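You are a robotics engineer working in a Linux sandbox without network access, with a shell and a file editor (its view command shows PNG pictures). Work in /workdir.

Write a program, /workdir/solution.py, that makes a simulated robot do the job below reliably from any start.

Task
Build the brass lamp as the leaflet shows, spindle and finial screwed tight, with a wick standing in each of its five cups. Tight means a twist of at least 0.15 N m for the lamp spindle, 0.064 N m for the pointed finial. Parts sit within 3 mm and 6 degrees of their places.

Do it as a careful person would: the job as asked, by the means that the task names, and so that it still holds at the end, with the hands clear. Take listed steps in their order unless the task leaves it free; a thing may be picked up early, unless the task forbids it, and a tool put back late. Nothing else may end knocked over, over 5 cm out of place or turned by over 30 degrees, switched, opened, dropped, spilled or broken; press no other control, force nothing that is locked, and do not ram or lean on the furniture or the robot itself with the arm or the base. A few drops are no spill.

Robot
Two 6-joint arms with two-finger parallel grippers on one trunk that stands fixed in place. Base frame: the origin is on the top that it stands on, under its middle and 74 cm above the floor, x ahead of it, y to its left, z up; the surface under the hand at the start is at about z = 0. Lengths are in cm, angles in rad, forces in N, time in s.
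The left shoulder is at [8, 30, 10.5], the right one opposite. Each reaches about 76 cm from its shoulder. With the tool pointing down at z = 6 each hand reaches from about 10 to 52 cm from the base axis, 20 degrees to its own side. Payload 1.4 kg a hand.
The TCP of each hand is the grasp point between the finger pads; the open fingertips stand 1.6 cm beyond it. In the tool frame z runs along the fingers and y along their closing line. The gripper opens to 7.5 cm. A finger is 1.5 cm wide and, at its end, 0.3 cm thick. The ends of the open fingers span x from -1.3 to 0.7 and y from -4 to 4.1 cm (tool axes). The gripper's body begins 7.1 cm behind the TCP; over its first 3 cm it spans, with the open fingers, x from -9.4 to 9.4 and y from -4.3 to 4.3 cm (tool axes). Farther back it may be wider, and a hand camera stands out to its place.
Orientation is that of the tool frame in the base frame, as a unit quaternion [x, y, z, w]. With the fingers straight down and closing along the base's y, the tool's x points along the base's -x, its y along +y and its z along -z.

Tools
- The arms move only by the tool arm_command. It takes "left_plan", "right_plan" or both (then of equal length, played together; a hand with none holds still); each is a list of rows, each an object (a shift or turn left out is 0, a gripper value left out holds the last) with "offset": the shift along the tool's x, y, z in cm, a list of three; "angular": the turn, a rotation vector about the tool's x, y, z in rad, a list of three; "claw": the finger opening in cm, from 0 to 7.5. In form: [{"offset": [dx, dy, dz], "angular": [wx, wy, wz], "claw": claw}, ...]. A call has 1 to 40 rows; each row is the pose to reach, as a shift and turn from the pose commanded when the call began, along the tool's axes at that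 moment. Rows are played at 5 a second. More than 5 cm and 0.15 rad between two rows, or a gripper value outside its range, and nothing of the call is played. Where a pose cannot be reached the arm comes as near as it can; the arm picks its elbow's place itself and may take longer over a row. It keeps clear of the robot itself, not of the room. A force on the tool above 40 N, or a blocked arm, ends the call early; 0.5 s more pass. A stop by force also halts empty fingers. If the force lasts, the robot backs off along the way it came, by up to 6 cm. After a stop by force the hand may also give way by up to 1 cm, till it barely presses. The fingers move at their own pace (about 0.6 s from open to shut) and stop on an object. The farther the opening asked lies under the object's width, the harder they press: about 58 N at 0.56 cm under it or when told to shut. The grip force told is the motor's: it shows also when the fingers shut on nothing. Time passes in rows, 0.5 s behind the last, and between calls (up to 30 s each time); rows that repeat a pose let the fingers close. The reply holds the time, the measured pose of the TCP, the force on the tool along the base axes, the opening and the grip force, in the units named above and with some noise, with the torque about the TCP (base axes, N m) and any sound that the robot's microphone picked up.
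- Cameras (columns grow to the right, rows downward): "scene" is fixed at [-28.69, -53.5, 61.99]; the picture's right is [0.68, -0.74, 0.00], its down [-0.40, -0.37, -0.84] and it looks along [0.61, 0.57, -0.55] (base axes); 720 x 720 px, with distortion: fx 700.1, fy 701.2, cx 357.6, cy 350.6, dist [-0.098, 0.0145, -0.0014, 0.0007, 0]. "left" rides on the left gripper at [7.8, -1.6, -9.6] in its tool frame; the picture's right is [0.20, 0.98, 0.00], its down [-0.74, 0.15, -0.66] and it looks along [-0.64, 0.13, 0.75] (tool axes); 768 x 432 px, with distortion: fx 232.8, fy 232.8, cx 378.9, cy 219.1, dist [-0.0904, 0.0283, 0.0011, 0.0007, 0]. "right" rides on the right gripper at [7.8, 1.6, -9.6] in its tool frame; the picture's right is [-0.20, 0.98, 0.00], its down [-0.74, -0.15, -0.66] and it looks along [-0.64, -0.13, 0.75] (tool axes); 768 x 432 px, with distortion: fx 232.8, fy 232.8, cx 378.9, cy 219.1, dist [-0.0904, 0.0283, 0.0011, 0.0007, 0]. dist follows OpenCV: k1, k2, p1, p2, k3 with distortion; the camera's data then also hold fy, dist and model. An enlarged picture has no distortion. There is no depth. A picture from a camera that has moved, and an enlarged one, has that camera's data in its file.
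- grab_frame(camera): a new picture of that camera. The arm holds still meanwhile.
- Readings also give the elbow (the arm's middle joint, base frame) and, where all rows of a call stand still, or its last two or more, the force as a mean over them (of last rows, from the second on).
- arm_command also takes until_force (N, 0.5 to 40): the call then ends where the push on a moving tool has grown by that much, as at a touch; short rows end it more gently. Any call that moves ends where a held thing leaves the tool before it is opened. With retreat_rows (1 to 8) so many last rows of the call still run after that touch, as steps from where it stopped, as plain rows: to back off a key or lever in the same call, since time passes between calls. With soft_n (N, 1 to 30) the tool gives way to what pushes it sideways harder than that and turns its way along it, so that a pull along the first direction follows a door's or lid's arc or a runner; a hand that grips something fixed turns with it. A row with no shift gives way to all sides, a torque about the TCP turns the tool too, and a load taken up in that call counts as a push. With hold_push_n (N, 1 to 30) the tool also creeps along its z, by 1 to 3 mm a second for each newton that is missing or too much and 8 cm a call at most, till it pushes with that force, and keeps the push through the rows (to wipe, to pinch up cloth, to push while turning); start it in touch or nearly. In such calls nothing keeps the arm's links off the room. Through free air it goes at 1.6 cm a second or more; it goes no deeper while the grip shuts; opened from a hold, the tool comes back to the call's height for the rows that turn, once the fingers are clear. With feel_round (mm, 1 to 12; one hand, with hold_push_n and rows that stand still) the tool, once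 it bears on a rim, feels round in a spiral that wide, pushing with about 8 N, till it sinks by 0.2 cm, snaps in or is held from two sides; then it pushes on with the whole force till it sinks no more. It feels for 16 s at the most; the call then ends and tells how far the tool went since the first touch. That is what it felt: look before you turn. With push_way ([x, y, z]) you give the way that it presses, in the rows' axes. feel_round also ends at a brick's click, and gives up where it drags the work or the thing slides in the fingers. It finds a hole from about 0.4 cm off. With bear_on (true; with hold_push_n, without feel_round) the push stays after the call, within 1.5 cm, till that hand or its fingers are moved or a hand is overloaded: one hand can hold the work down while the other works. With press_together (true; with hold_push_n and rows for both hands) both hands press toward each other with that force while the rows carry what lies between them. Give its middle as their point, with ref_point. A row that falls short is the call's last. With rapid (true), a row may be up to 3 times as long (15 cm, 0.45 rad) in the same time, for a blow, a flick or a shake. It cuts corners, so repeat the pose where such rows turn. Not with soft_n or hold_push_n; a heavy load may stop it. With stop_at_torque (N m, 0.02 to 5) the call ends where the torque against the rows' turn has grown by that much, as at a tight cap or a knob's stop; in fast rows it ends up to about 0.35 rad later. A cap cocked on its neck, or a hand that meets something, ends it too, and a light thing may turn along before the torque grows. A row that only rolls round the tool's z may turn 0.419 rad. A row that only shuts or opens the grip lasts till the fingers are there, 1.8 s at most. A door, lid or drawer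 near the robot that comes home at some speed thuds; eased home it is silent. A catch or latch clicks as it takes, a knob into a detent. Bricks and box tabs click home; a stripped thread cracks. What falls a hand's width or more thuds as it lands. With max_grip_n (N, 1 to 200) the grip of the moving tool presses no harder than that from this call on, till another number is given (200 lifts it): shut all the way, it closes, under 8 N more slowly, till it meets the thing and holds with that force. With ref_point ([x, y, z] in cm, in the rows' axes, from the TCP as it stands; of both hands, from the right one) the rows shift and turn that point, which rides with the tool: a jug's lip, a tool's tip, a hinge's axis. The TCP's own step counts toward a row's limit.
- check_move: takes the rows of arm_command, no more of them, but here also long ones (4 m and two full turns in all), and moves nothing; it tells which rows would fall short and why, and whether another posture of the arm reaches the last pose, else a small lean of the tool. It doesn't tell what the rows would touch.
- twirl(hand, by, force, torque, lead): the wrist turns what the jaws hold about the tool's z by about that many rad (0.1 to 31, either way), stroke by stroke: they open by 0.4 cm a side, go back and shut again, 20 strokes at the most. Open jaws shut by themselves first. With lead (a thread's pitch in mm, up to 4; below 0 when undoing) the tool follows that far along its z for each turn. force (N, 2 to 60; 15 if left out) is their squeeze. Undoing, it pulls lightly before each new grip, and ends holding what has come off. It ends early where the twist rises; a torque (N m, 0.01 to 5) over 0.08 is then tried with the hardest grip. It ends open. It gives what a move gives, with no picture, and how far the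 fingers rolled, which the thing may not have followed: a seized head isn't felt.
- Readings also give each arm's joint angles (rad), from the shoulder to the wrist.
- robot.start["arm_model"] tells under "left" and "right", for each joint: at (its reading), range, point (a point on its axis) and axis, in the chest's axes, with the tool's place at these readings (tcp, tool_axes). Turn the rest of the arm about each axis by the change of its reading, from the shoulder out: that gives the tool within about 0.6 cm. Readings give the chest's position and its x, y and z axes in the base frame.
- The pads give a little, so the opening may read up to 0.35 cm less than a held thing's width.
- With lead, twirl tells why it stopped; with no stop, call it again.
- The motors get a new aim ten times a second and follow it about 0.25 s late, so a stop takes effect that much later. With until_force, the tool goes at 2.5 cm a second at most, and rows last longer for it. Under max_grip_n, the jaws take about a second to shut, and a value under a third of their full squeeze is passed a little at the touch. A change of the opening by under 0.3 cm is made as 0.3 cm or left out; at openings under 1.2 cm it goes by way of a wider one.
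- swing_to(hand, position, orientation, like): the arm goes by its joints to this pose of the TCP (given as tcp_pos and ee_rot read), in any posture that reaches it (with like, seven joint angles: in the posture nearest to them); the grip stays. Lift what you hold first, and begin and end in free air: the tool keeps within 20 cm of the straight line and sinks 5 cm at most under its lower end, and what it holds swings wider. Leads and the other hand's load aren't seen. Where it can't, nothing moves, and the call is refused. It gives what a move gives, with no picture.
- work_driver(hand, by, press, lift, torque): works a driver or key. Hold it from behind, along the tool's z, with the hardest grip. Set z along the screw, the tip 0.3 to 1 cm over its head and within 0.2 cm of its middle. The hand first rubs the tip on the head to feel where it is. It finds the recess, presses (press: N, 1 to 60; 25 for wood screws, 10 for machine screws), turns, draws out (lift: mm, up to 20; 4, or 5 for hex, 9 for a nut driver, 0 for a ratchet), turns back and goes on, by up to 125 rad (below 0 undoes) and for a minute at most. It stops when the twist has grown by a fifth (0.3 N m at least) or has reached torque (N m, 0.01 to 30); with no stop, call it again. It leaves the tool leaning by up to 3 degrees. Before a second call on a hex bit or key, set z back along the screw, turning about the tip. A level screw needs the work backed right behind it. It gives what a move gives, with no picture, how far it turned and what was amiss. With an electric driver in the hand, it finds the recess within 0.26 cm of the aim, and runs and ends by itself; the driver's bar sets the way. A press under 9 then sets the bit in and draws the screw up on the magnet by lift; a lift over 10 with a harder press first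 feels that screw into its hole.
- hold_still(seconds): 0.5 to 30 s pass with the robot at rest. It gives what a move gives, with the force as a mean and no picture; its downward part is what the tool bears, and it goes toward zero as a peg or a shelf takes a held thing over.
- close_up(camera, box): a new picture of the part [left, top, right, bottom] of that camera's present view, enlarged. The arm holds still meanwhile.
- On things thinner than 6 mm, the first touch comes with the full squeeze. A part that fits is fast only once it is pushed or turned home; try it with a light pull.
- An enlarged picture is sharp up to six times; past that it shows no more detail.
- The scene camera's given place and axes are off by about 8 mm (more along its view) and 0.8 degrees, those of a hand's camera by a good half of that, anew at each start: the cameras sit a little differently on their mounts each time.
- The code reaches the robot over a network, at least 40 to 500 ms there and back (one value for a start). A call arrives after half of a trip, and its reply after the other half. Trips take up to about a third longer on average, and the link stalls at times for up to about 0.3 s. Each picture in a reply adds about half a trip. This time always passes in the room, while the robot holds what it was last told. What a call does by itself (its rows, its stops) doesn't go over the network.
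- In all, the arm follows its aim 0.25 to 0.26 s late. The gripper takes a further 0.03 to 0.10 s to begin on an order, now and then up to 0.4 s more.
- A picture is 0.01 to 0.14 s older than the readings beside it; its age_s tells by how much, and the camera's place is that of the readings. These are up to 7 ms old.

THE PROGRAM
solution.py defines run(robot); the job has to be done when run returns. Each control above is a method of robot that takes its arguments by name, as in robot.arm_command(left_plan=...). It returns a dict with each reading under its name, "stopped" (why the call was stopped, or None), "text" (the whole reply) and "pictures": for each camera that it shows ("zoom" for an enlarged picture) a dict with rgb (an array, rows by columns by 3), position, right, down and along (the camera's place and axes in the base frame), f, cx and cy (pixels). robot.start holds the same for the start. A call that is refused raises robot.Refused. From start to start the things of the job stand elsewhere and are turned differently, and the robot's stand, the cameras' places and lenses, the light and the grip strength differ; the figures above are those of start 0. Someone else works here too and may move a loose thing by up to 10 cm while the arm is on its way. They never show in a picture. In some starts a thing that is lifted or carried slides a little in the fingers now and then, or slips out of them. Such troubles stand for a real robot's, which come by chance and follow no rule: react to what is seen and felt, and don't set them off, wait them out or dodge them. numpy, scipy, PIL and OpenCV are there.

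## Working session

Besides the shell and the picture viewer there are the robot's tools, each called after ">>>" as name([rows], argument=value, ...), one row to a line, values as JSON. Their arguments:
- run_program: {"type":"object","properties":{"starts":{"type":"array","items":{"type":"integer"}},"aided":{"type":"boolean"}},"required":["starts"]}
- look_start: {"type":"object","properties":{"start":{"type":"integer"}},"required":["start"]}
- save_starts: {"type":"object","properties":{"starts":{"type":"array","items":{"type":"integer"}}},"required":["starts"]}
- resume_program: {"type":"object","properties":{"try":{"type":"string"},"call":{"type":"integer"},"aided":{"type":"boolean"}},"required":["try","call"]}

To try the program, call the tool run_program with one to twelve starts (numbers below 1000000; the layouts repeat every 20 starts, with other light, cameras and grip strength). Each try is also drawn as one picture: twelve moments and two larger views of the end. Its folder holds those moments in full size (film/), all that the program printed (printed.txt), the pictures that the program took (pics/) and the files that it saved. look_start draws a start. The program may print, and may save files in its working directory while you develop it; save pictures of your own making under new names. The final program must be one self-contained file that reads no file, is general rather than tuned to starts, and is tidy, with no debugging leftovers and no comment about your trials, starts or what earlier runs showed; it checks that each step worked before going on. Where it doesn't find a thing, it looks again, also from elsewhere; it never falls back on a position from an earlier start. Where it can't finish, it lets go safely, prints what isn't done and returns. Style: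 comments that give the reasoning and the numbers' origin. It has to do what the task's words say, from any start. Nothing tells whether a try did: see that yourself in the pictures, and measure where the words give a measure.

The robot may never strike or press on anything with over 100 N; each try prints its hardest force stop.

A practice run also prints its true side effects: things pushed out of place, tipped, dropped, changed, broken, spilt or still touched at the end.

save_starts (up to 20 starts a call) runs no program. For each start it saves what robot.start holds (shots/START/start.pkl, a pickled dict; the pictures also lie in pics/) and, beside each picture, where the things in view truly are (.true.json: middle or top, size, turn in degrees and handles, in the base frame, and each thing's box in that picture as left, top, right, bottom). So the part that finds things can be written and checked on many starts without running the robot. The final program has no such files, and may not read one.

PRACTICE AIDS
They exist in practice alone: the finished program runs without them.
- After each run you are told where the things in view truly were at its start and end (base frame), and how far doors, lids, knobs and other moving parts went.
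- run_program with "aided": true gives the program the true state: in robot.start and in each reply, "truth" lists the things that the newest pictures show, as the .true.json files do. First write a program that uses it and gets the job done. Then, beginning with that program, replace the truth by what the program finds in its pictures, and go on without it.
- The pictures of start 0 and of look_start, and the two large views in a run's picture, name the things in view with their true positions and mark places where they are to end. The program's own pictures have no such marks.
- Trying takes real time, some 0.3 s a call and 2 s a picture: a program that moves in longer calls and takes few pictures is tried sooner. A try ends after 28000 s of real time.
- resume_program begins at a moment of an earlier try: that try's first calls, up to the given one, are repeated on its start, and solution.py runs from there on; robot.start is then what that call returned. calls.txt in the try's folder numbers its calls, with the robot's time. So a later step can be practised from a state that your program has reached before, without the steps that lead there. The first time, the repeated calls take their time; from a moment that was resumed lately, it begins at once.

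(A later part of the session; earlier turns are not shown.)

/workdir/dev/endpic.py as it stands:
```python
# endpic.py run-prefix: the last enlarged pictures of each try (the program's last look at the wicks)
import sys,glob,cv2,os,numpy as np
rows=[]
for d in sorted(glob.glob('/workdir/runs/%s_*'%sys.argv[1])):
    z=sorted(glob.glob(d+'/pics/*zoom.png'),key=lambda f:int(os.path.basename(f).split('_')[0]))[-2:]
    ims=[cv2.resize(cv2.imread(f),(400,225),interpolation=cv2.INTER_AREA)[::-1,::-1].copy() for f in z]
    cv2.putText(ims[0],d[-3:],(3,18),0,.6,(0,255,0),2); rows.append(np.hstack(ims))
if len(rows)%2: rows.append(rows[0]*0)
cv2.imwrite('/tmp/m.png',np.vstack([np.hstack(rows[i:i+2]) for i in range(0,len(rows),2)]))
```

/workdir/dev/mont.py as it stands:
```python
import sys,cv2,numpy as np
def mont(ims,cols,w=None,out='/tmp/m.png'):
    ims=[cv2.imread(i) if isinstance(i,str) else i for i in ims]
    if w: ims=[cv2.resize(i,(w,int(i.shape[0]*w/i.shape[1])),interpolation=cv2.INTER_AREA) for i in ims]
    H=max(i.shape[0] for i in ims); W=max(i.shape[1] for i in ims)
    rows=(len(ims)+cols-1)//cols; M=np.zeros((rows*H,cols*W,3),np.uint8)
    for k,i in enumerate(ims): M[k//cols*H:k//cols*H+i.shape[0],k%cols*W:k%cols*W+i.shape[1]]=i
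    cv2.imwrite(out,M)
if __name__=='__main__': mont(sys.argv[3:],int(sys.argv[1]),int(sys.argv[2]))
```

View /tmp/m.png

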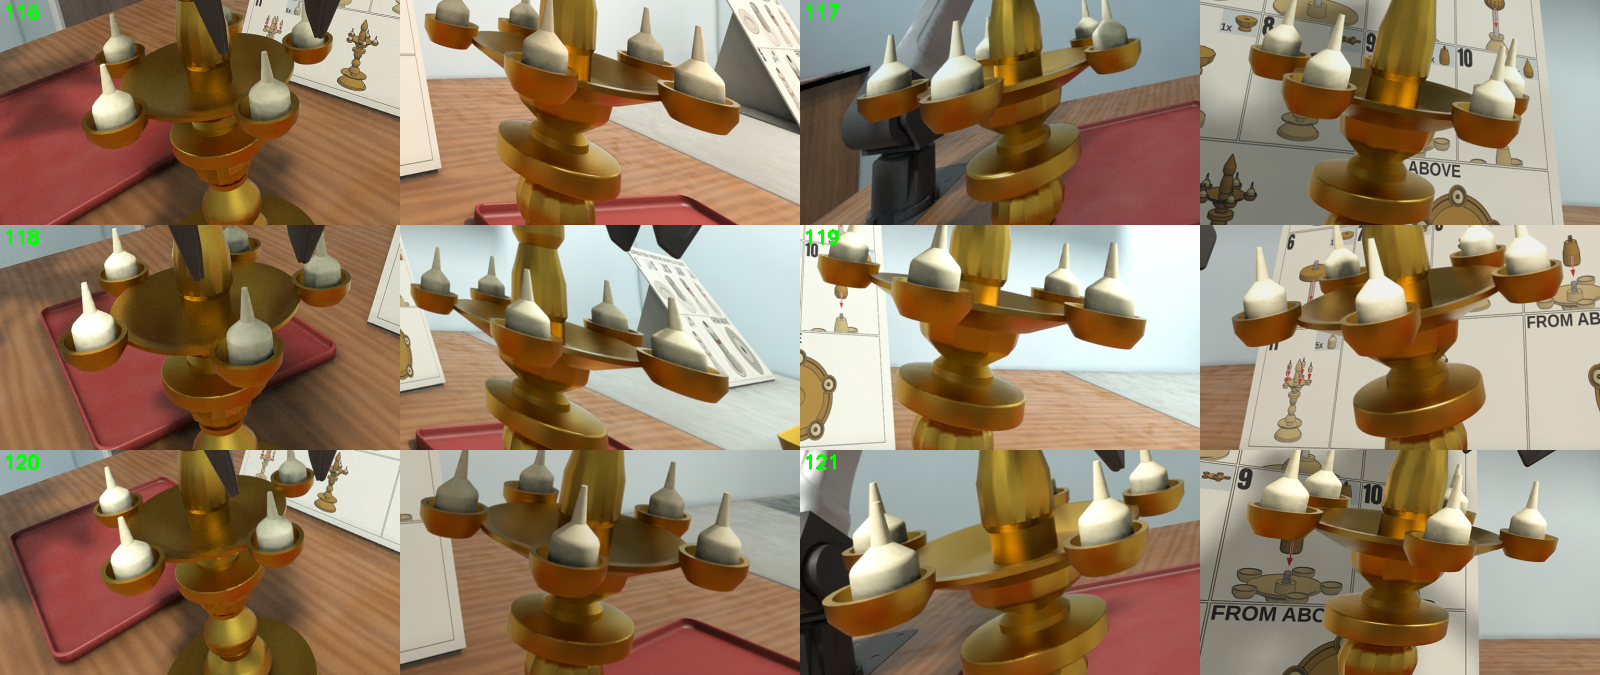

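View /workdir/runs/031_start120/film.png

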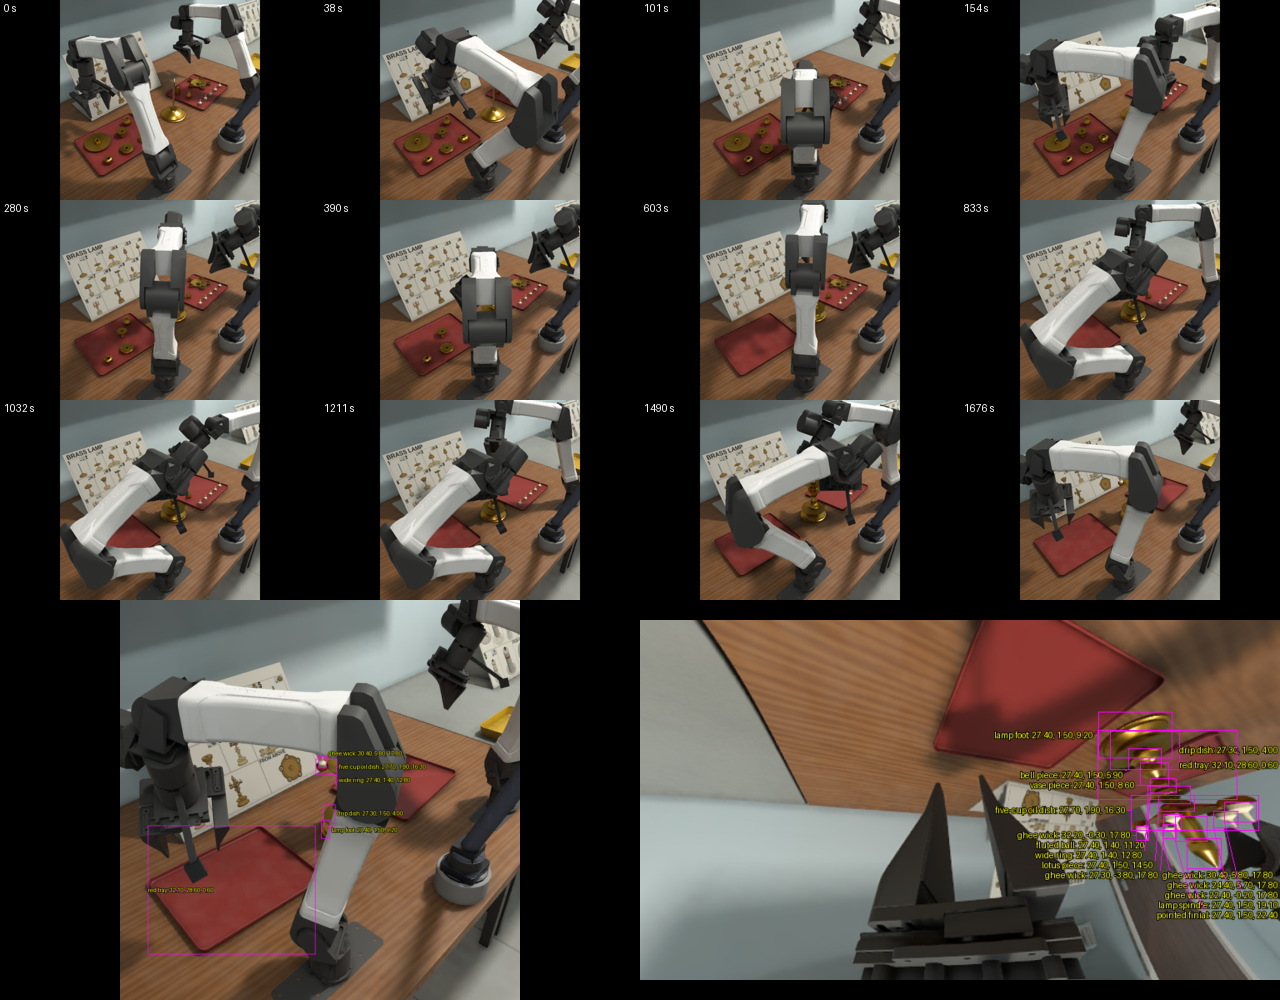

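```bash
cd /workdir; cmp solution.py /tmp/final_031.py && echo same; ls; ls runs 2>/dev/null | tail; grep -n "is not where it should be" solution.py
```

```text
same
dev
pics
runs
shots
solution.py
src
start0
029_start91
029_start92
029_start93
030_start0
031_start116
031_start117
031_start118
031_start119
031_start120
031_start121
1599:    def __init__(self, thing, how="is not where it should be"):
```

>>> run_program(starts=[122,123,124,125,126,127])

```text
start 122: the program ran to its end; ended at 1801 s after 1051 calls; force stops 0; side effects: none; picture: runs/032_start122/film.png
truly, at the start (base frame, cm): lamp foot middle [24.6, 7.5, 9.2], turned -4.0 degrees; drip dish middle [35.8, 37.8, 1.2], turned -93.0 degrees; bell piece middle [25.0, 24.0, 1.5], turned -93.0 degrees; vase piece middle [37.0, 22.8, 2.0], turned -93.0 degrees; fluted ball middle [25.1, 40.0, 1.4], turned -93.0 degrees; wide ring middle [25.3, 32.0, 1.0], turned -93.0 degrees; lotus piece middle [32.8, 28.3, 1.5], turned -93.0 degrees; five-cup oil dish middle [33.2, -25.2, 1.1], turned -96.0 degrees; ghee wick middle [24.0, -8.4, 1.9], turned 84.0 degrees; ghee wick middle [23.6, -13.4, 1.9], turned 84.0 degrees; ghee wick middle [23.1, -18.4, 1.9], turned 84.0 degrees; ghee wick middle [22.6, -23.3, 1.9], turned 84.0 degrees; ghee wick middle [22.1, -28.3, 1.9], turned 84.0 degrees; lamp spindle middle [37.5, -11.2, 2.6], turned 84.0 degrees; pointed finial middle [31.1, -10.6, 2.4], turned 84.0 degrees; red tray middle [31.5, 31.6, 0.6], turned -93.0 degrees
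truly, at the end (base frame, cm): lamp foot middle [16.0, 6.9, 9.2], turned -6.0 degrees; drip dish middle [16.0, 6.9, 4.0], turned -163.0 degrees; bell piece middle [16.1, 7.0, 5.9], turned -96.0 degrees; vase piece middle [16.0, 6.9, 8.6], turned -147.0 degrees; fluted ball middle [16.1, 6.9, 11.2], turned 159.0 degrees; wide ring middle [16.1, 7.0, 12.8], turned -120.0 degrees; lotus piece middle [16.0, 7.0, 14.5], turned -159.0 degrees; five-cup oil dish middle [16.1, 7.4, 16.3], turned -10.0 degrees; ghee wick middle [16.9, 12.1, 17.8], turned 140.0 degrees; ghee wick middle [21.1, 7.6, 17.8], turned 126.0 degrees; ghee wick middle [11.4, 9.2, 17.8], turned 160.0 degrees; ghee wick middle [18.3, 2.2, 17.8], turned -179.0 degrees; ghee wick middle [12.3, 3.1, 17.8], turned -144.0 degrees; lamp spindle middle [16.0, 6.9, 19.1], turned 113.0 degrees; pointed finial middle [16.0, 6.9, 22.4], turned 122.0 degrees; red tray middle [31.5, 31.6, 0.6], turned -93.0 degrees
The lamp is built.
Not clear yet, because the left arm finds no way to [26. 38. 18.].
Not clear yet, because the left arm finds no way to [26. 38. 18.].

start 123: the program ran to its end; ended at 1482 s after 906 calls; force stops 0; side effects: none; picture: runs/032_start123/film.png
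truly, at the start (base frame, cm): lamp foot middle [33.3, 1.9, 9.2], turned 37.0 degrees; drip dish middle [33.8, 34.3, 1.2], turned -88.0 degrees; bell piece middle [24.4, 19.5, 1.5], turned -88.0 degrees; vase piece middle [36.4, 19.5, 2.0], turned -88.0 degrees; fluted ball middle [23.0, 35.5, 1.4], turned -88.0 degrees; wide ring middle [23.9, 27.5, 1.0], turned -88.0 degrees; lotus piece middle [31.7, 24.6, 1.5], turned -88.0 degrees; five-cup oil dish middle [35.5, -30.3, 1.1], turned -86.0 degrees; ghee wick middle [23.6, -15.4, 1.9], turned 94.0 degrees; ghee wick middle [24.0, -20.3, 1.9], turned 94.0 degrees; ghee wick middle [24.4, -25.3, 1.9], turned 94.0 degrees; ghee wick middle [24.8, -30.3, 1.9], turned 94.0 degrees; ghee wick middle [25.2, -35.3, 1.9], turned 94.0 degrees; lamp spindle middle [37.4, -15.8, 2.6], turned 94.0 degrees; pointed finial middle [30.9, -16.3, 2.4], turned 94.0 degrees; red tray middle [31.6, -24.8, 0.6], turned -86.0 degrees
truly, at the end (base frame, cm): lamp foot middle [33.3, 1.9, 9.2], turned 36.0 degrees; drip dish middle [33.2, 1.9, 4.0], turned -142.0 degrees; bell piece middle [33.3, 1.9, 5.9], turned -59.0 degrees; vase piece middle [33.3, 1.9, 8.6], turned -119.0 degrees; fluted ball middle [33.2, 1.9, 11.2], turned -104.0 degrees; wide ring middle [33.3, 1.9, 12.8], turned -84.0 degrees; lotus piece middle [33.2, 1.9, 14.5], turned -125.0 degrees; five-cup oil dish middle [33.6, 2.3, 16.3], turned -39.0 degrees; ghee wick middle [36.7, 6.0, 17.8], turned 124.0 degrees; ghee wick middle [38.0, 0.0, 17.8], turned 153.0 degrees; ghee wick middle [30.5, 6.3, 17.8], turned -178.0 degrees; ghee wick middle [32.9, -3.4, 17.8], turned -173.0 degrees; ghee wick middle [28.1, 0.6, 17.8], turned -162.0 degrees; lamp spindle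 middle [33.3, 1.9, 19.1], turned 90.0 degrees; pointed finial middle [33.3, 1.9, 22.4], turned 133.0 degrees; red tray middle [30.1, 27.7, 0.6], turned -88.0 degrees
The lamp is built.

start 124: the program ran to its end; ended at 1658 s after 1005 calls; force stops 0; side effects: none; picture: runs/032_start124/film.png
truly, at the start (base frame, cm): lamp foot middle [36.9, 3.0, 9.2], turned 147.0 degrees; drip dish middle [33.4, 36.7, 1.2], turned -78.0 degrees; bell piece middle [26.5, 20.5, 1.5], turned -78.0 degrees; vase piece middle [38.4, 22.5, 2.0], turned -78.0 degrees; fluted ball middle [22.5, 36.0, 1.4], turned -78.0 degrees; wide ring middle [24.7, 28.3, 1.0], turned -78.0 degrees; lotus piece middle [32.9, 26.7, 1.5], turned -78.0 degrees; five-cup oil dish middle [35.3, -31.6, 1.1], turned -95.0 degrees; ghee wick middle [25.9, -14.9, 1.9], turned 85.0 degrees; ghee wick middle [25.1, -24.9, 1.9], turned 85.0 degrees; ghee wick middle [24.7, -29.9, 1.9], turned 85.0 degrees; ghee wick middle [24.2, -34.8, 1.9], turned 85.0 degrees; lamp spindle middle [39.5, -17.6, 2.6], turned 85.0 degrees; pointed finial middle [33.0, -17.0, 2.4], turned 85.0 degrees; red tray middle [32.3, -25.5, 0.6], turned -95.0 degrees; red tray middle [30.8, 29.6, 0.6], turned -78.0 degrees
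truly, at the end (base frame, cm): lamp foot middle [36.8, 3.0, 9.2], turned 147.0 degrees; drip dish middle [36.8, 2.9, 4.0], turned -133.0 degrees; bell piece middle [36.8, 3.0, 5.9], turned -49.0 degrees; vase piece middle [36.8, 3.0, 8.6], turned -109.0 degrees; fluted ball middle [36.8, 2.9, 11.2], turned -97.0 degrees; wide ring middle [36.9, 3.0, 12.8], turned -165.0 degrees; lotus piece middle [36.8, 3.0, 14.5], turned -116.0 degrees; five-cup oil dish middle [37.3, 3.4, 16.3], turned -50.0 degrees; ghee wick middle [40.8, 6.4, 17.8], turned 117.0 degrees; ghee wick middle [35.0, 7.9, 17.8], turned 121.0 degrees; ghee wick middle [41.1, 0.2, 17.8], turned 159.0 degrees; ghee wick middle [31.7, 2.6, 17.8], turned -175.0 degrees; ghee wick middle [35.6, -2.1, 17.8], turned -168.0 degrees; lamp spindle middle [36.8, 3.0, 19.1], turned 142.0 degrees; pointed finial middle [36.8, 3.0, 22.4], turned 111.0 degrees; red tray middle [30.8, 29.6, 0.6], turned -78.0 degrees
Trouble with the fluted ball: stopped in row 6 (left hand): the held thing left the tool; the commanded pose is now the measured one.
Trouble with the ghee wick: the ghee wick is not where it should be.
The lamp is built.

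start 125: the program ran to its end; ended at 1923 s after 951 calls; force stops 0; side effects: none; picture: runs/032_start125/film.png
truly, at the start (base frame, cm): lamp foot middle [27.9, -4.3, 9.2], turned 101.0 degrees; drip dish middle [37.1, 30.2, 1.2], turned -91.0 degrees; bell piece middle [26.9, 15.8, 1.5], turned -91.0 degrees; vase piece middle [38.9, 15.2, 2.0], turned -91.0 degrees; fluted ball middle [26.3, 31.8, 1.4], turned -91.0 degrees; wide ring middle [26.8, 23.8, 1.0], turned -91.0 degrees; lotus piece middle [34.5, 20.5, 1.5], turned -91.0 degrees; five-cup oil dish middle [34.9, -33.1, 1.1], turned -85.0 degrees; ghee wick middle [22.9, -18.2, 1.9], turned 95.0 degrees; ghee wick middle [23.4, -23.2, 1.9], turned 95.0 degrees; ghee wick middle [23.8, -28.2, 1.9], turned 95.0 degrees; ghee wick middle [24.2, -33.1, 1.9], turned 95.0 degrees; ghee wick middle [24.6, -38.1, 1.9], turned 95.0 degrees; lamp spindle middle [36.7, -18.6, 2.6], turned 95.0 degrees; pointed finial middle [30.2, -19.1, 2.4], turned 95.0 degrees; red tray middle [33.0, 23.8, 0.6], turned -91.0 degrees
truly, at the end (base frame, cm): lamp foot middle [27.8, -4.3, 9.2], turned 101.0 degrees; drip dish middle [27.8, -4.2, 4.0], turned -149.0 degrees; bell piece middle [27.8, -4.2, 5.9], turned -78.0 degrees; vase piece middle [27.8, -4.2, 8.6], turned -132.0 degrees; fluted ball middle [27.8, -4.3, 11.2], turned -178.0 degrees; wide ring middle [27.8, -4.3, 12.8], turned -147.0 degrees; lotus piece middle [27.9, -4.2, 14.5], turned -133.0 degrees; five-cup oil dish middle [28.2, -3.8, 16.3], turned -41.0 degrees; ghee wick middle [31.3, -0.3, 17.8], turned 130.0 degrees; ghee wick middle [32.6, -6.2, 17.8], turned 169.0 degrees; ghee wick middle [25.2, 0.2, 17.8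], turned -174.0 degrees; ghee wick middle [27.3, -9.4, 17.8], turned -164.0 degrees; ghee wick middle [22.7, -5.5, 17.8], turned -150.0 degrees; lamp spindle middle [27.8, -4.3, 19.1], turned 145.0 degrees; pointed finial middle [27.8, -4.3, 22.4], turned 127.0 degrees; red tray middle [31.0, -27.6, 0.6], turned -85.0 degrees
Trouble with the fluted ball: stopped in row 5 (left hand): the held thing left the tool; the commanded pose is now the measured one.
The lamp is built.

start 126: the program ran to its end; ended at 1787 s after 1027 calls; force stops 0; side effects: none; picture: runs/032_start126/film.png
truly, at the start (base frame, cm): lamp foot middle [20.7, -3.1, 9.2], turned 57.0 degrees; drip dish middle [28.6, 31.5, 1.2], turned -85.0 degrees; bell piece middle [20.0, 16.1, 1.5], turned -85.0 degrees; vase piece middle [32.0, 16.8, 2.0], turned -85.0 degrees; fluted ball middle [17.7, 32.0, 1.4], turned -85.0 degrees; wide ring middle [19.1, 24.1, 1.0], turned -85.0 degrees; lotus piece middle [27.0, 21.6, 1.5], turned -85.0 degrees; five-cup oil dish middle [27.9, -35.1, 1.1], turned -96.0 degrees; ghee wick middle [19.0, -18.2, 1.9], turned 84.0 degrees; ghee wick middle [17.9, -28.2, 1.9], turned 84.0 degrees; ghee wick middle [17.4, -33.1, 1.9], turned 84.0 degrees; ghee wick middle [16.8, -38.1, 1.9], turned 84.0 degrees; lamp spindle middle [32.5, -21.2, 2.6], turned 84.0 degrees; pointed finial middle [26.0, -20.5, 2.4], turned 84.0 degrees; red tray middle [25.1, -29.0, 0.6], turned -96.0 degrees; red tray middle [25.2, 24.7, 0.6], turned -85.0 degrees
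truly, at the end (base frame, cm): lamp foot middle [20.7, -3.0, 9.2], turned 56.0 degrees; drip dish middle [20.7, -3.1, 4.0], turned -107.0 degrees; bell piece middle [20.7, -3.0, 5.9], turned -57.0 degrees; vase piece middle [20.7, -3.0, 8.6], turned -125.0 degrees; fluted ball middle [20.7, -3.1, 11.2], turned 127.0 degrees; wide ring middle [20.7, -3.0, 12.8], turned 148.0 degrees; lotus piece middle [20.7, -3.0, 14.5], turned -131.0 degrees; five-cup oil dish middle [20.5, -2.5, 16.3], turned 23.0 degrees; ghee wick middle [24.6, 0.3, 17.8], turned 140.0 degrees; ghee wick middle [18.6, 1.6, 17.8], turned 64.0 degrees; ghee wick middle [15.6, -3.5, 17.8], turned -132.0 degrees; ghee wick middle [19.5, -8.1, 17.8], turned -118.0 degrees; ghee wick middle [25.1, -5.6, 17.8], turned 78.0 degrees; lamp spindle middle [20.7, -3.0, 19.1], turned 161.0 degrees; pointed finial middle [20.7, -3.0, 22.4], turned 73.0 degrees; red tray middle [25.1, -29.0, 0.6], turned -96.0 degrees
The lamp is built.

start 127: the program ran to its end; ended at 1621 s after 893 calls; force stops 0; side effects: none; picture: runs/032_start127/film.png
truly, at the start (base frame, cm): lamp foot middle [25.6, -0.1, 9.2], turned 171.0 degrees; drip dish middle [36.1, 31.6, 1.2], turned -98.0 degrees; bell piece middle [24.2, 18.7, 1.5], turned -98.0 degrees; vase piece middle [36.0, 16.5, 2.0], turned -98.0 degrees; fluted ball middle [25.6, 34.6, 1.4], turned -98.0 degrees; wide ring middle [25.1, 26.6, 1.0], turned -98.0 degrees; lotus piece middle [32.3, 22.4, 1.5], turned -98.0 degrees; five-cup oil dish middle [33.6, -30.4, 1.1], turned -96.0 degrees; ghee wick middle [24.5, -13.6, 1.9], turned 84.0 degrees; ghee wick middle [24.0, -18.6, 1.9], turned 84.0 degrees; ghee wick middle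 [23.5, -23.6, 1.9], turned 84.0 degrees; ghee wick middle [22.5, -33.5, 1.9], turned 84.0 degrees; lamp spindle middle [38.0, -16.4, 2.6], turned 84.0 degrees; pointed finial middle [31.5, -15.8, 2.4], turned 84.0 degrees; red tray middle [31.2, 25.8, 0.6], turned -98.0 degrees; red tray middle [30.7, -24.3, 0.6], turned -96.0 degrees
truly, at the end (base frame, cm): lamp foot middle [25.6, 0.0, 9.2], turned 171.0 degrees; drip dish middle [25.6, 0.0, 4.0], turned -142.0 degrees; bell piece middle [25.6, 0.0, 5.9], turned -74.0 degrees; vase piece middle [25.6, 0.0, 8.6], turned -133.0 degrees; fluted ball middle [25.6, 0.0, 11.2], turned -122.0 degrees; wide ring middle [25.7, 0.0, 12.8], turned -99.0 degrees; lotus piece middle [25.7, 0.0, 14.5], turned -141.0 degrees; five-cup oil dish middle [26.1, 0.2, 16.3], turned -65.0 degrees; ghee wick middle [30.2, 2.2, 17.8], turned 61.0 degrees; ghee wick middle [24.9, 5.1, 17.8], turned 157.0 degrees; ghee wick middle [29.1, -4.0, 17.8], turned 165.0 degrees; ghee wick middle [20.5, 0.9, 17.8], turned -154.0 degrees; ghee wick middle [23.1, -4.6, 17.8], turned -147.0 degrees; lamp spindle middle [25.6, 0.0, 19.1], turned 83.0 degrees; pointed finial middle [25.6, 0.0, 22.4], turned 175.0 degrees; red tray middle [31.2, 25.8, 0.6], turned -98.0 degrees
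Trouble with the five-cup oil dish: the pointed finial is not where it should be.
The lamp is built.
```

```bash
cd /workdir; cmp solution.py /tmp/final_031.py && echo same; python3 dev/endpic.py 032; cat runs/032_start122/printed.txt; tail -15 runs/032_start122/calls.txt | cut -c1-300; grep -n "Not clear yet" solution.py
```

```text
same
The lamp is built.
Not clear yet, because the left arm finds no way to [26. 38. 18.].
Not clear yet, because the left arm finds no way to [26. 38. 18.].
1037 1787.2 s check_move
1038 1787.5 s check_move
1039 1787.6 s check_move
1040 1787.8 s check_move
1041 1788.0 s check_move
1042 1788.2 s check_move
1043 1788.4 s check_move
1044 1788.9 s check_move
1045 1789.3 s check_move
1046 1789.5 s grab_frame
1047 1790.7 s check_move
1048 1791.0 s check_move
1049 1791.4 s check_move
1050 1800.1 s arm_command
1051 1801.1 s arm_command
2440:                print("Not clear yet, because %s." % trouble)
```

View /workdir/runs/032_start122/film.png

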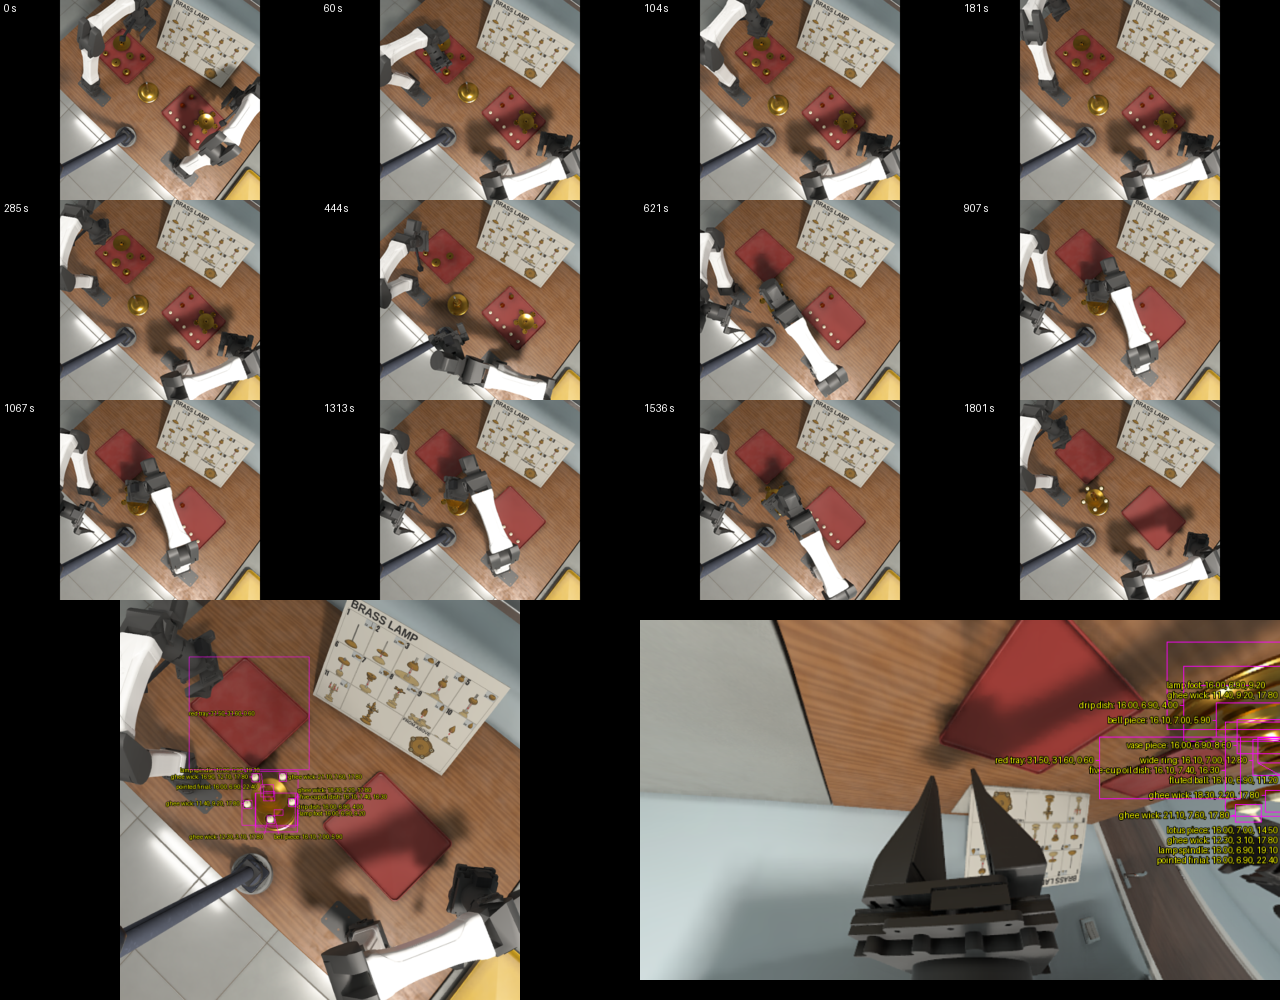

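View /tmp/m.png

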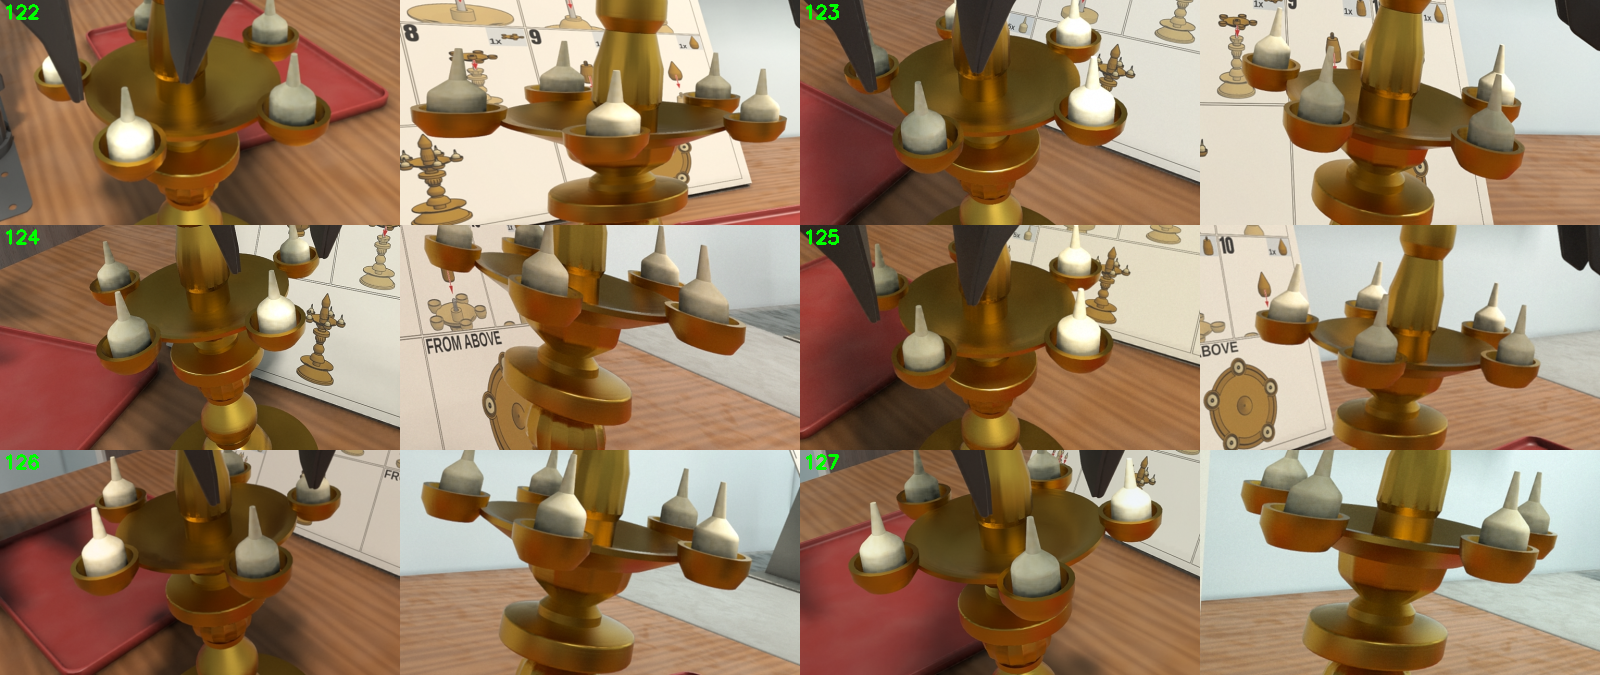

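```bash
cd /workdir; sed -n 2330,2451p solution.py; tail -60 runs/032_start122/calls.txt | cut -c1-100 | awk '{print $1,$2,$4}' | paste - - - -; ls runs/032_start122; ls runs/032_start122/pics | tail -12
```

```text
        seat, tilt, high, low = self.straddle(arm, part, gap)
        advance = thread.pitch * (high - low) / (2 * np.pi)
        for _ in range(12):
            was_down, snug = gap < 0.1, False
            for _ in range(6):
                push = 0.2 if gap > thread.run - 0.05 else 0.0  # till the thread has caught
                snug = self.stroke(arm, kind, seat + gap * UP, tilt, (high, low), RUNNING_GRIP, SNUG, advance + push)
                if snug:
                    break
                gap = max(gap - advance, 0.0)
            found = self.inspect([self.other(arm)], part, gap)
            gap = gap if found is None else max(found[1][2], 0.0)
            if gap < 0.15 and (snug or was_down):
                break
        else:
            raise Trouble("the %s does not run down its thread" % kind.name)
        # Three strokes running have to meet half as much again as the twist asked for.
        short, met = (high + low) / 2 + np.array([0.25, -0.25]), 0
        for _ in range(12):
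            met = met + 1 if self.stroke(arm, kind, seat, tilt, short, thread.grip, 1.5 * thread.twist, 0.02) else 0
            if met == 3:
                return self.retreat(arm)
        raise Trouble("the %s does not get tight" % kind.name)

    def free_hands(self, part):
        """After a trouble: empties the hands safely and takes them clear. Gives where a part was lost, if one was."""
        lost_at = None
        for arm in sorted((self.left, self.right), key=lambda arm: arm.held is None):
            if arm.held:
                if self.lost(arm):
                    if self.at_entry(arm, part):
                        self.built.append(part)  # it may well be in its place; the next look tells
                    lost_at = apply(arm.pose, arm.held.place)
                    self.let_go(arm)
                    self.retreat(arm)
                    continue
                if self.at_entry(arm, part):
                    self.lift_off(arm, apply(self.foot, self.entry(part)))
                self.retreat(arm)
                self.set_down(arm, arm.base + 28 * flat(0.0))
            elif self.space(arm).least([arm.goal]) < 1.5:
                self.jaws(arm, min(arm.gap + 1.0, 7.5))
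                self.retreat(arm)
        return lost_at

    def recover(self, trouble, part):
        """Gets back to a known room and, unless only the lamp was moved, to empty hands."""
        hint, holder = None, self.holder(part)
        if self.astray:
            if holder and self.at_entry(holder, part):
                self.lift_off(holder, apply(self.foot, self.entry(part)))
            self.find_lamp()
            if holder and isinstance(trouble, LampGone):
                return
        gone = trouble.thing if isinstance(trouble, Gone) else None
        if gone:
            hint = apply(self.foot, part.place) if gone is part else gone.place
        if gone in self.releases:
            self.take_back(gone)  # it goes by way of the table, where its lean can be measured and put right
        lost_at = self.free_hands(part)
        self.built, self.loose = ([t for t in things if t is not gone] for things in (self.built, self.loose))
        self.search(hint if lost_at is None else lost_at)

    def mount(self, part):
        """Gets a part into its place on the lamp and makes sure of it, through whatever troubles come."""
        self.part, self.whim, trouble = part, 0.0, None
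        for _ in range(10):
            try:
                if trouble:
                    self.recover(trouble, part)
                if part not in self.built:
                    self.put_on(part)
                if part.shape in THREADS:
                    self.screw(part)
                # Tightening may have turned the dish; it looks the same every 72 degrees.
                return self.locate(part, turned_by=np.radians([0, -24, 24]) if part.shape in THREADS else (0.0,))
            except Trouble as new:
                print("Trouble with the %s: %s." % (part.shape.name, new))
                trouble, self.whim = new, self.chance.uniform(-0.6, 0.6)
        raise trouble

    def build(self):
        self.survey()
        for kind in STACK + [SPINDLE, FINIAL]:
            self.mount(Thing(kind, frame(self.seat() * UP)))
            self.to_do.remove(kind)
        floor = next(t for t in self.built if t.shape is OIL_DISH).place[2] + CUP_FLOOR
        # The farthest cup comes first, so that no hand has to reach over a wick.
        cups = sorted(CUPS, key=lambda cup: -norm(apply(self.foot, [*cup, 0]) - self.right.base))
        wicks = [Thing(WICK, frame([*cup, floor])) for cup in cups]
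        for wick in wicks:
            self.mount(wick)
            self.to_do.remove(WICK)
        for wick in wicks[:-1]:  # a later one may have upset an earlier one
            self.to_do.append(WICK)
            self.mount(wick)
            self.to_do.remove(WICK)

    def leave(self):
        """Empties the hands, if need be, and takes them clear of the lamp."""
        for _ in range(3 if self.leaflet is not None else 0):
            try:
                if self.part is not None:
                    self.free_hands(self.part)
                if self.astray:
                    self.stand_back()
                for arm in (self.right, self.left):
                    self.park(arm)
                return
            except Trouble as trouble:
                print("Not clear yet, because %s." % trouble)


def run(robot):
    job = Job(robot)
    try:
        job.build()
        print("The lamp is built.")
    except Exception as trouble:  # whatever the cause, the hands have to be emptied and taken clear
        print("Stopped, because %s. Not in place: %s." % (trouble, ", ".join(kind.name for kind in job.to_do)))
    finally:
        job.leave()
992 1743.9 arm_command	993 1746.5 arm_command	994 1746.6 close_up	995 1747.0 grab_frame
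996 1747.9 check_move	997 1753.9 arm_command	998 1754.0 close_up	999 1756.2 arm_command
1000 1756.3 close_up	1001 1756.4 close_up	1002 1761.0 arm_command	1003 1762.4 arm_command
1004 1762.5 close_up	1005 1762.7 close_up	1006 1765.0 arm_command	1007 1765.0 close_up
1008 1765.2 close_up	1009 1766.6 arm_command	1010 1769.4 arm_command	1011 1769.5 close_up
1012 1769.7 close_up	1013 1770.9 close_up	1014 1771.0 close_up	1015 1772.2 close_up
1016 1772.3 close_up	1017 1773.6 close_up	1018 1773.7 close_up	1019 1774.9 close_up
1020 1775.1 close_up	1021 1776.4 grab_frame	1022 1776.7 check_move	1023 1780.7 arm_command
1024 1780.9 grab_frame	1025 1782.4 check_move	1026 1782.8 check_move	1027 1783.2 check_move
1028 1783.5 check_move	1029 1783.8 check_move	1030 1784.2 check_move	1031 1784.6 check_move
1032 1784.9 check_move	1033 1785.2 check_move	1034 1785.6 check_move	1035 1785.7 grab_frame
1036 1787.0 check_move	1037 1787.2 check_move	1038 1787.5 check_move	1039 1787.6 check_move
1040 1787.8 check_move	1041 1788.0 check_move	1042 1788.2 check_move	1043 1788.4 check_move
1044 1788.9 check_move	1045 1789.3 check_move	1046 1789.5 grab_frame	1047 1790.7 check_move
1048 1791.0 check_move	1049 1791.4 check_move	1050 1800.1 arm_command	1051 1801.1 arm_command
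calls.txt
film
film.png
pics
printed.txt
solution.py
989_zoom.json
989_zoom.png
990_zoom.json
990_zoom.png
994_zoom.json
994_zoom.png
995_zoom.json
995_zoom.png
997_zoom.json
997_zoom.png
998_zoom.json
998_zoom.png
```

```bash
cd /workdir; for r in runs/031_start1* runs/032_start1*; do echo "== $r"; cat $r/printed.txt; done; sed -n 1,40p dev/pm.py; grep -n "raise Gone" solution.py; head -5 runs/032_start124/calls.txt
```

```text
== runs/031_start116
Trouble with the ghee wick: the ghee wick is not where it should be.
The lamp is built.
== runs/031_start117
Trouble with the wide ring: stopped in row 6 (left hand): the held thing left the tool; the commanded pose is now the measured one.
The lamp is built.
== runs/031_start118
The lamp is built.
== runs/031_start119
Trouble with the ghee wick: the ghee wick is not where it should be.
The lamp is built.
== runs/031_start120
Trouble with the fluted ball: stopped in row 8 (left hand): the held thing left the tool; the commanded pose is now the measured one.
Trouble with the wide ring: stopped in row 7 (left hand): the held thing left the tool; the commanded pose is now the measured one.
Trouble with the wide ring: the wide ring is not where it should be.
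The lamp is built.
== runs/031_start121
Trouble with the ghee wick: the ghee wick is not where it should be.
The lamp is built.
== runs/032_start122
The lamp is built.
Not clear yet, because the left arm finds no way to [26. 38. 18.].
Not clear yet, because the left arm finds no way to [26. 38. 18.].
== runs/032_start123
The lamp is built.
== runs/032_start124
Trouble with the fluted ball: stopped in row 6 (left hand): the held thing left the tool; the commanded pose is now the measured one.
Trouble with the ghee wick: the ghee wick is not where it should be.
The lamp is built.
== runs/032_start125
Trouble with the fluted ball: stopped in row 5 (left hand): the held thing left the tool; the commanded pose is now the measured one.
The lamp is built.
== runs/032_start126
The lamp is built.
== runs/032_start127
Trouble with the five-cup oil dish: the pointed finial is not where it should be.
The lamp is built.
# pm.py run first last [cols width]: the pictures of calls first..last, upright, labelled
import sys,glob,cv2,os,numpy as np
exec(open('/workdir/dev/mont.py').read().split("if __name__")[0])
def picmap(run):
    calls=[l.split() for l in open(run+'/calls.txt')]
    shots=[c for c in calls if c[3] in('grab_frame','close_up')]
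    pics=sorted((f for f in glob.glob(run+'/pics/*.png') if not os.path.basename(f).startswith('000_')),key=lambda f:int(os.path.basename(f).split('_')[0]))
    assert len(pics)==len(shots),(len(pics),len(shots))
    return [(int(c[0]),float(c[1]),f) for c,f in zip(shots,pics)]
if __name__=='__main__':
    run=sys.argv[1]; a,b=map(int,sys.argv[2:4]); cols,w=(map(int,sys.argv[4:6]) if len(sys.argv)>4 else (5,320))
    ims=[]
    for n,t,f in picmap(run):
        if a<=n<=b:
            im=cv2.resize(cv2.imread(f),(w,w*9//16),interpolation=cv2.INTER_AREA)[::-1,::-1].copy()
            cv2.putText(im,'%d %.0fs %s'%(n,t,f.split('_')[-1][0]),(3,14),0,.5,(0,255,0),1,cv2.LINE_AA); ims.append(im)
    mont(ims,cols); print(len(ims))
1672:                    raise Gone(thing)
1687:            raise Gone(thing)
1844:            raise Gone(thing, "cannot be taken")  # a fresh look may show it otherwise
2269:        raise Gone(part)
1 0.1 s check_move
2 1.7 s arm_command
3 1.8 s grab_frame
4 1.9 s check_move
5 5.9 s arm_command
```

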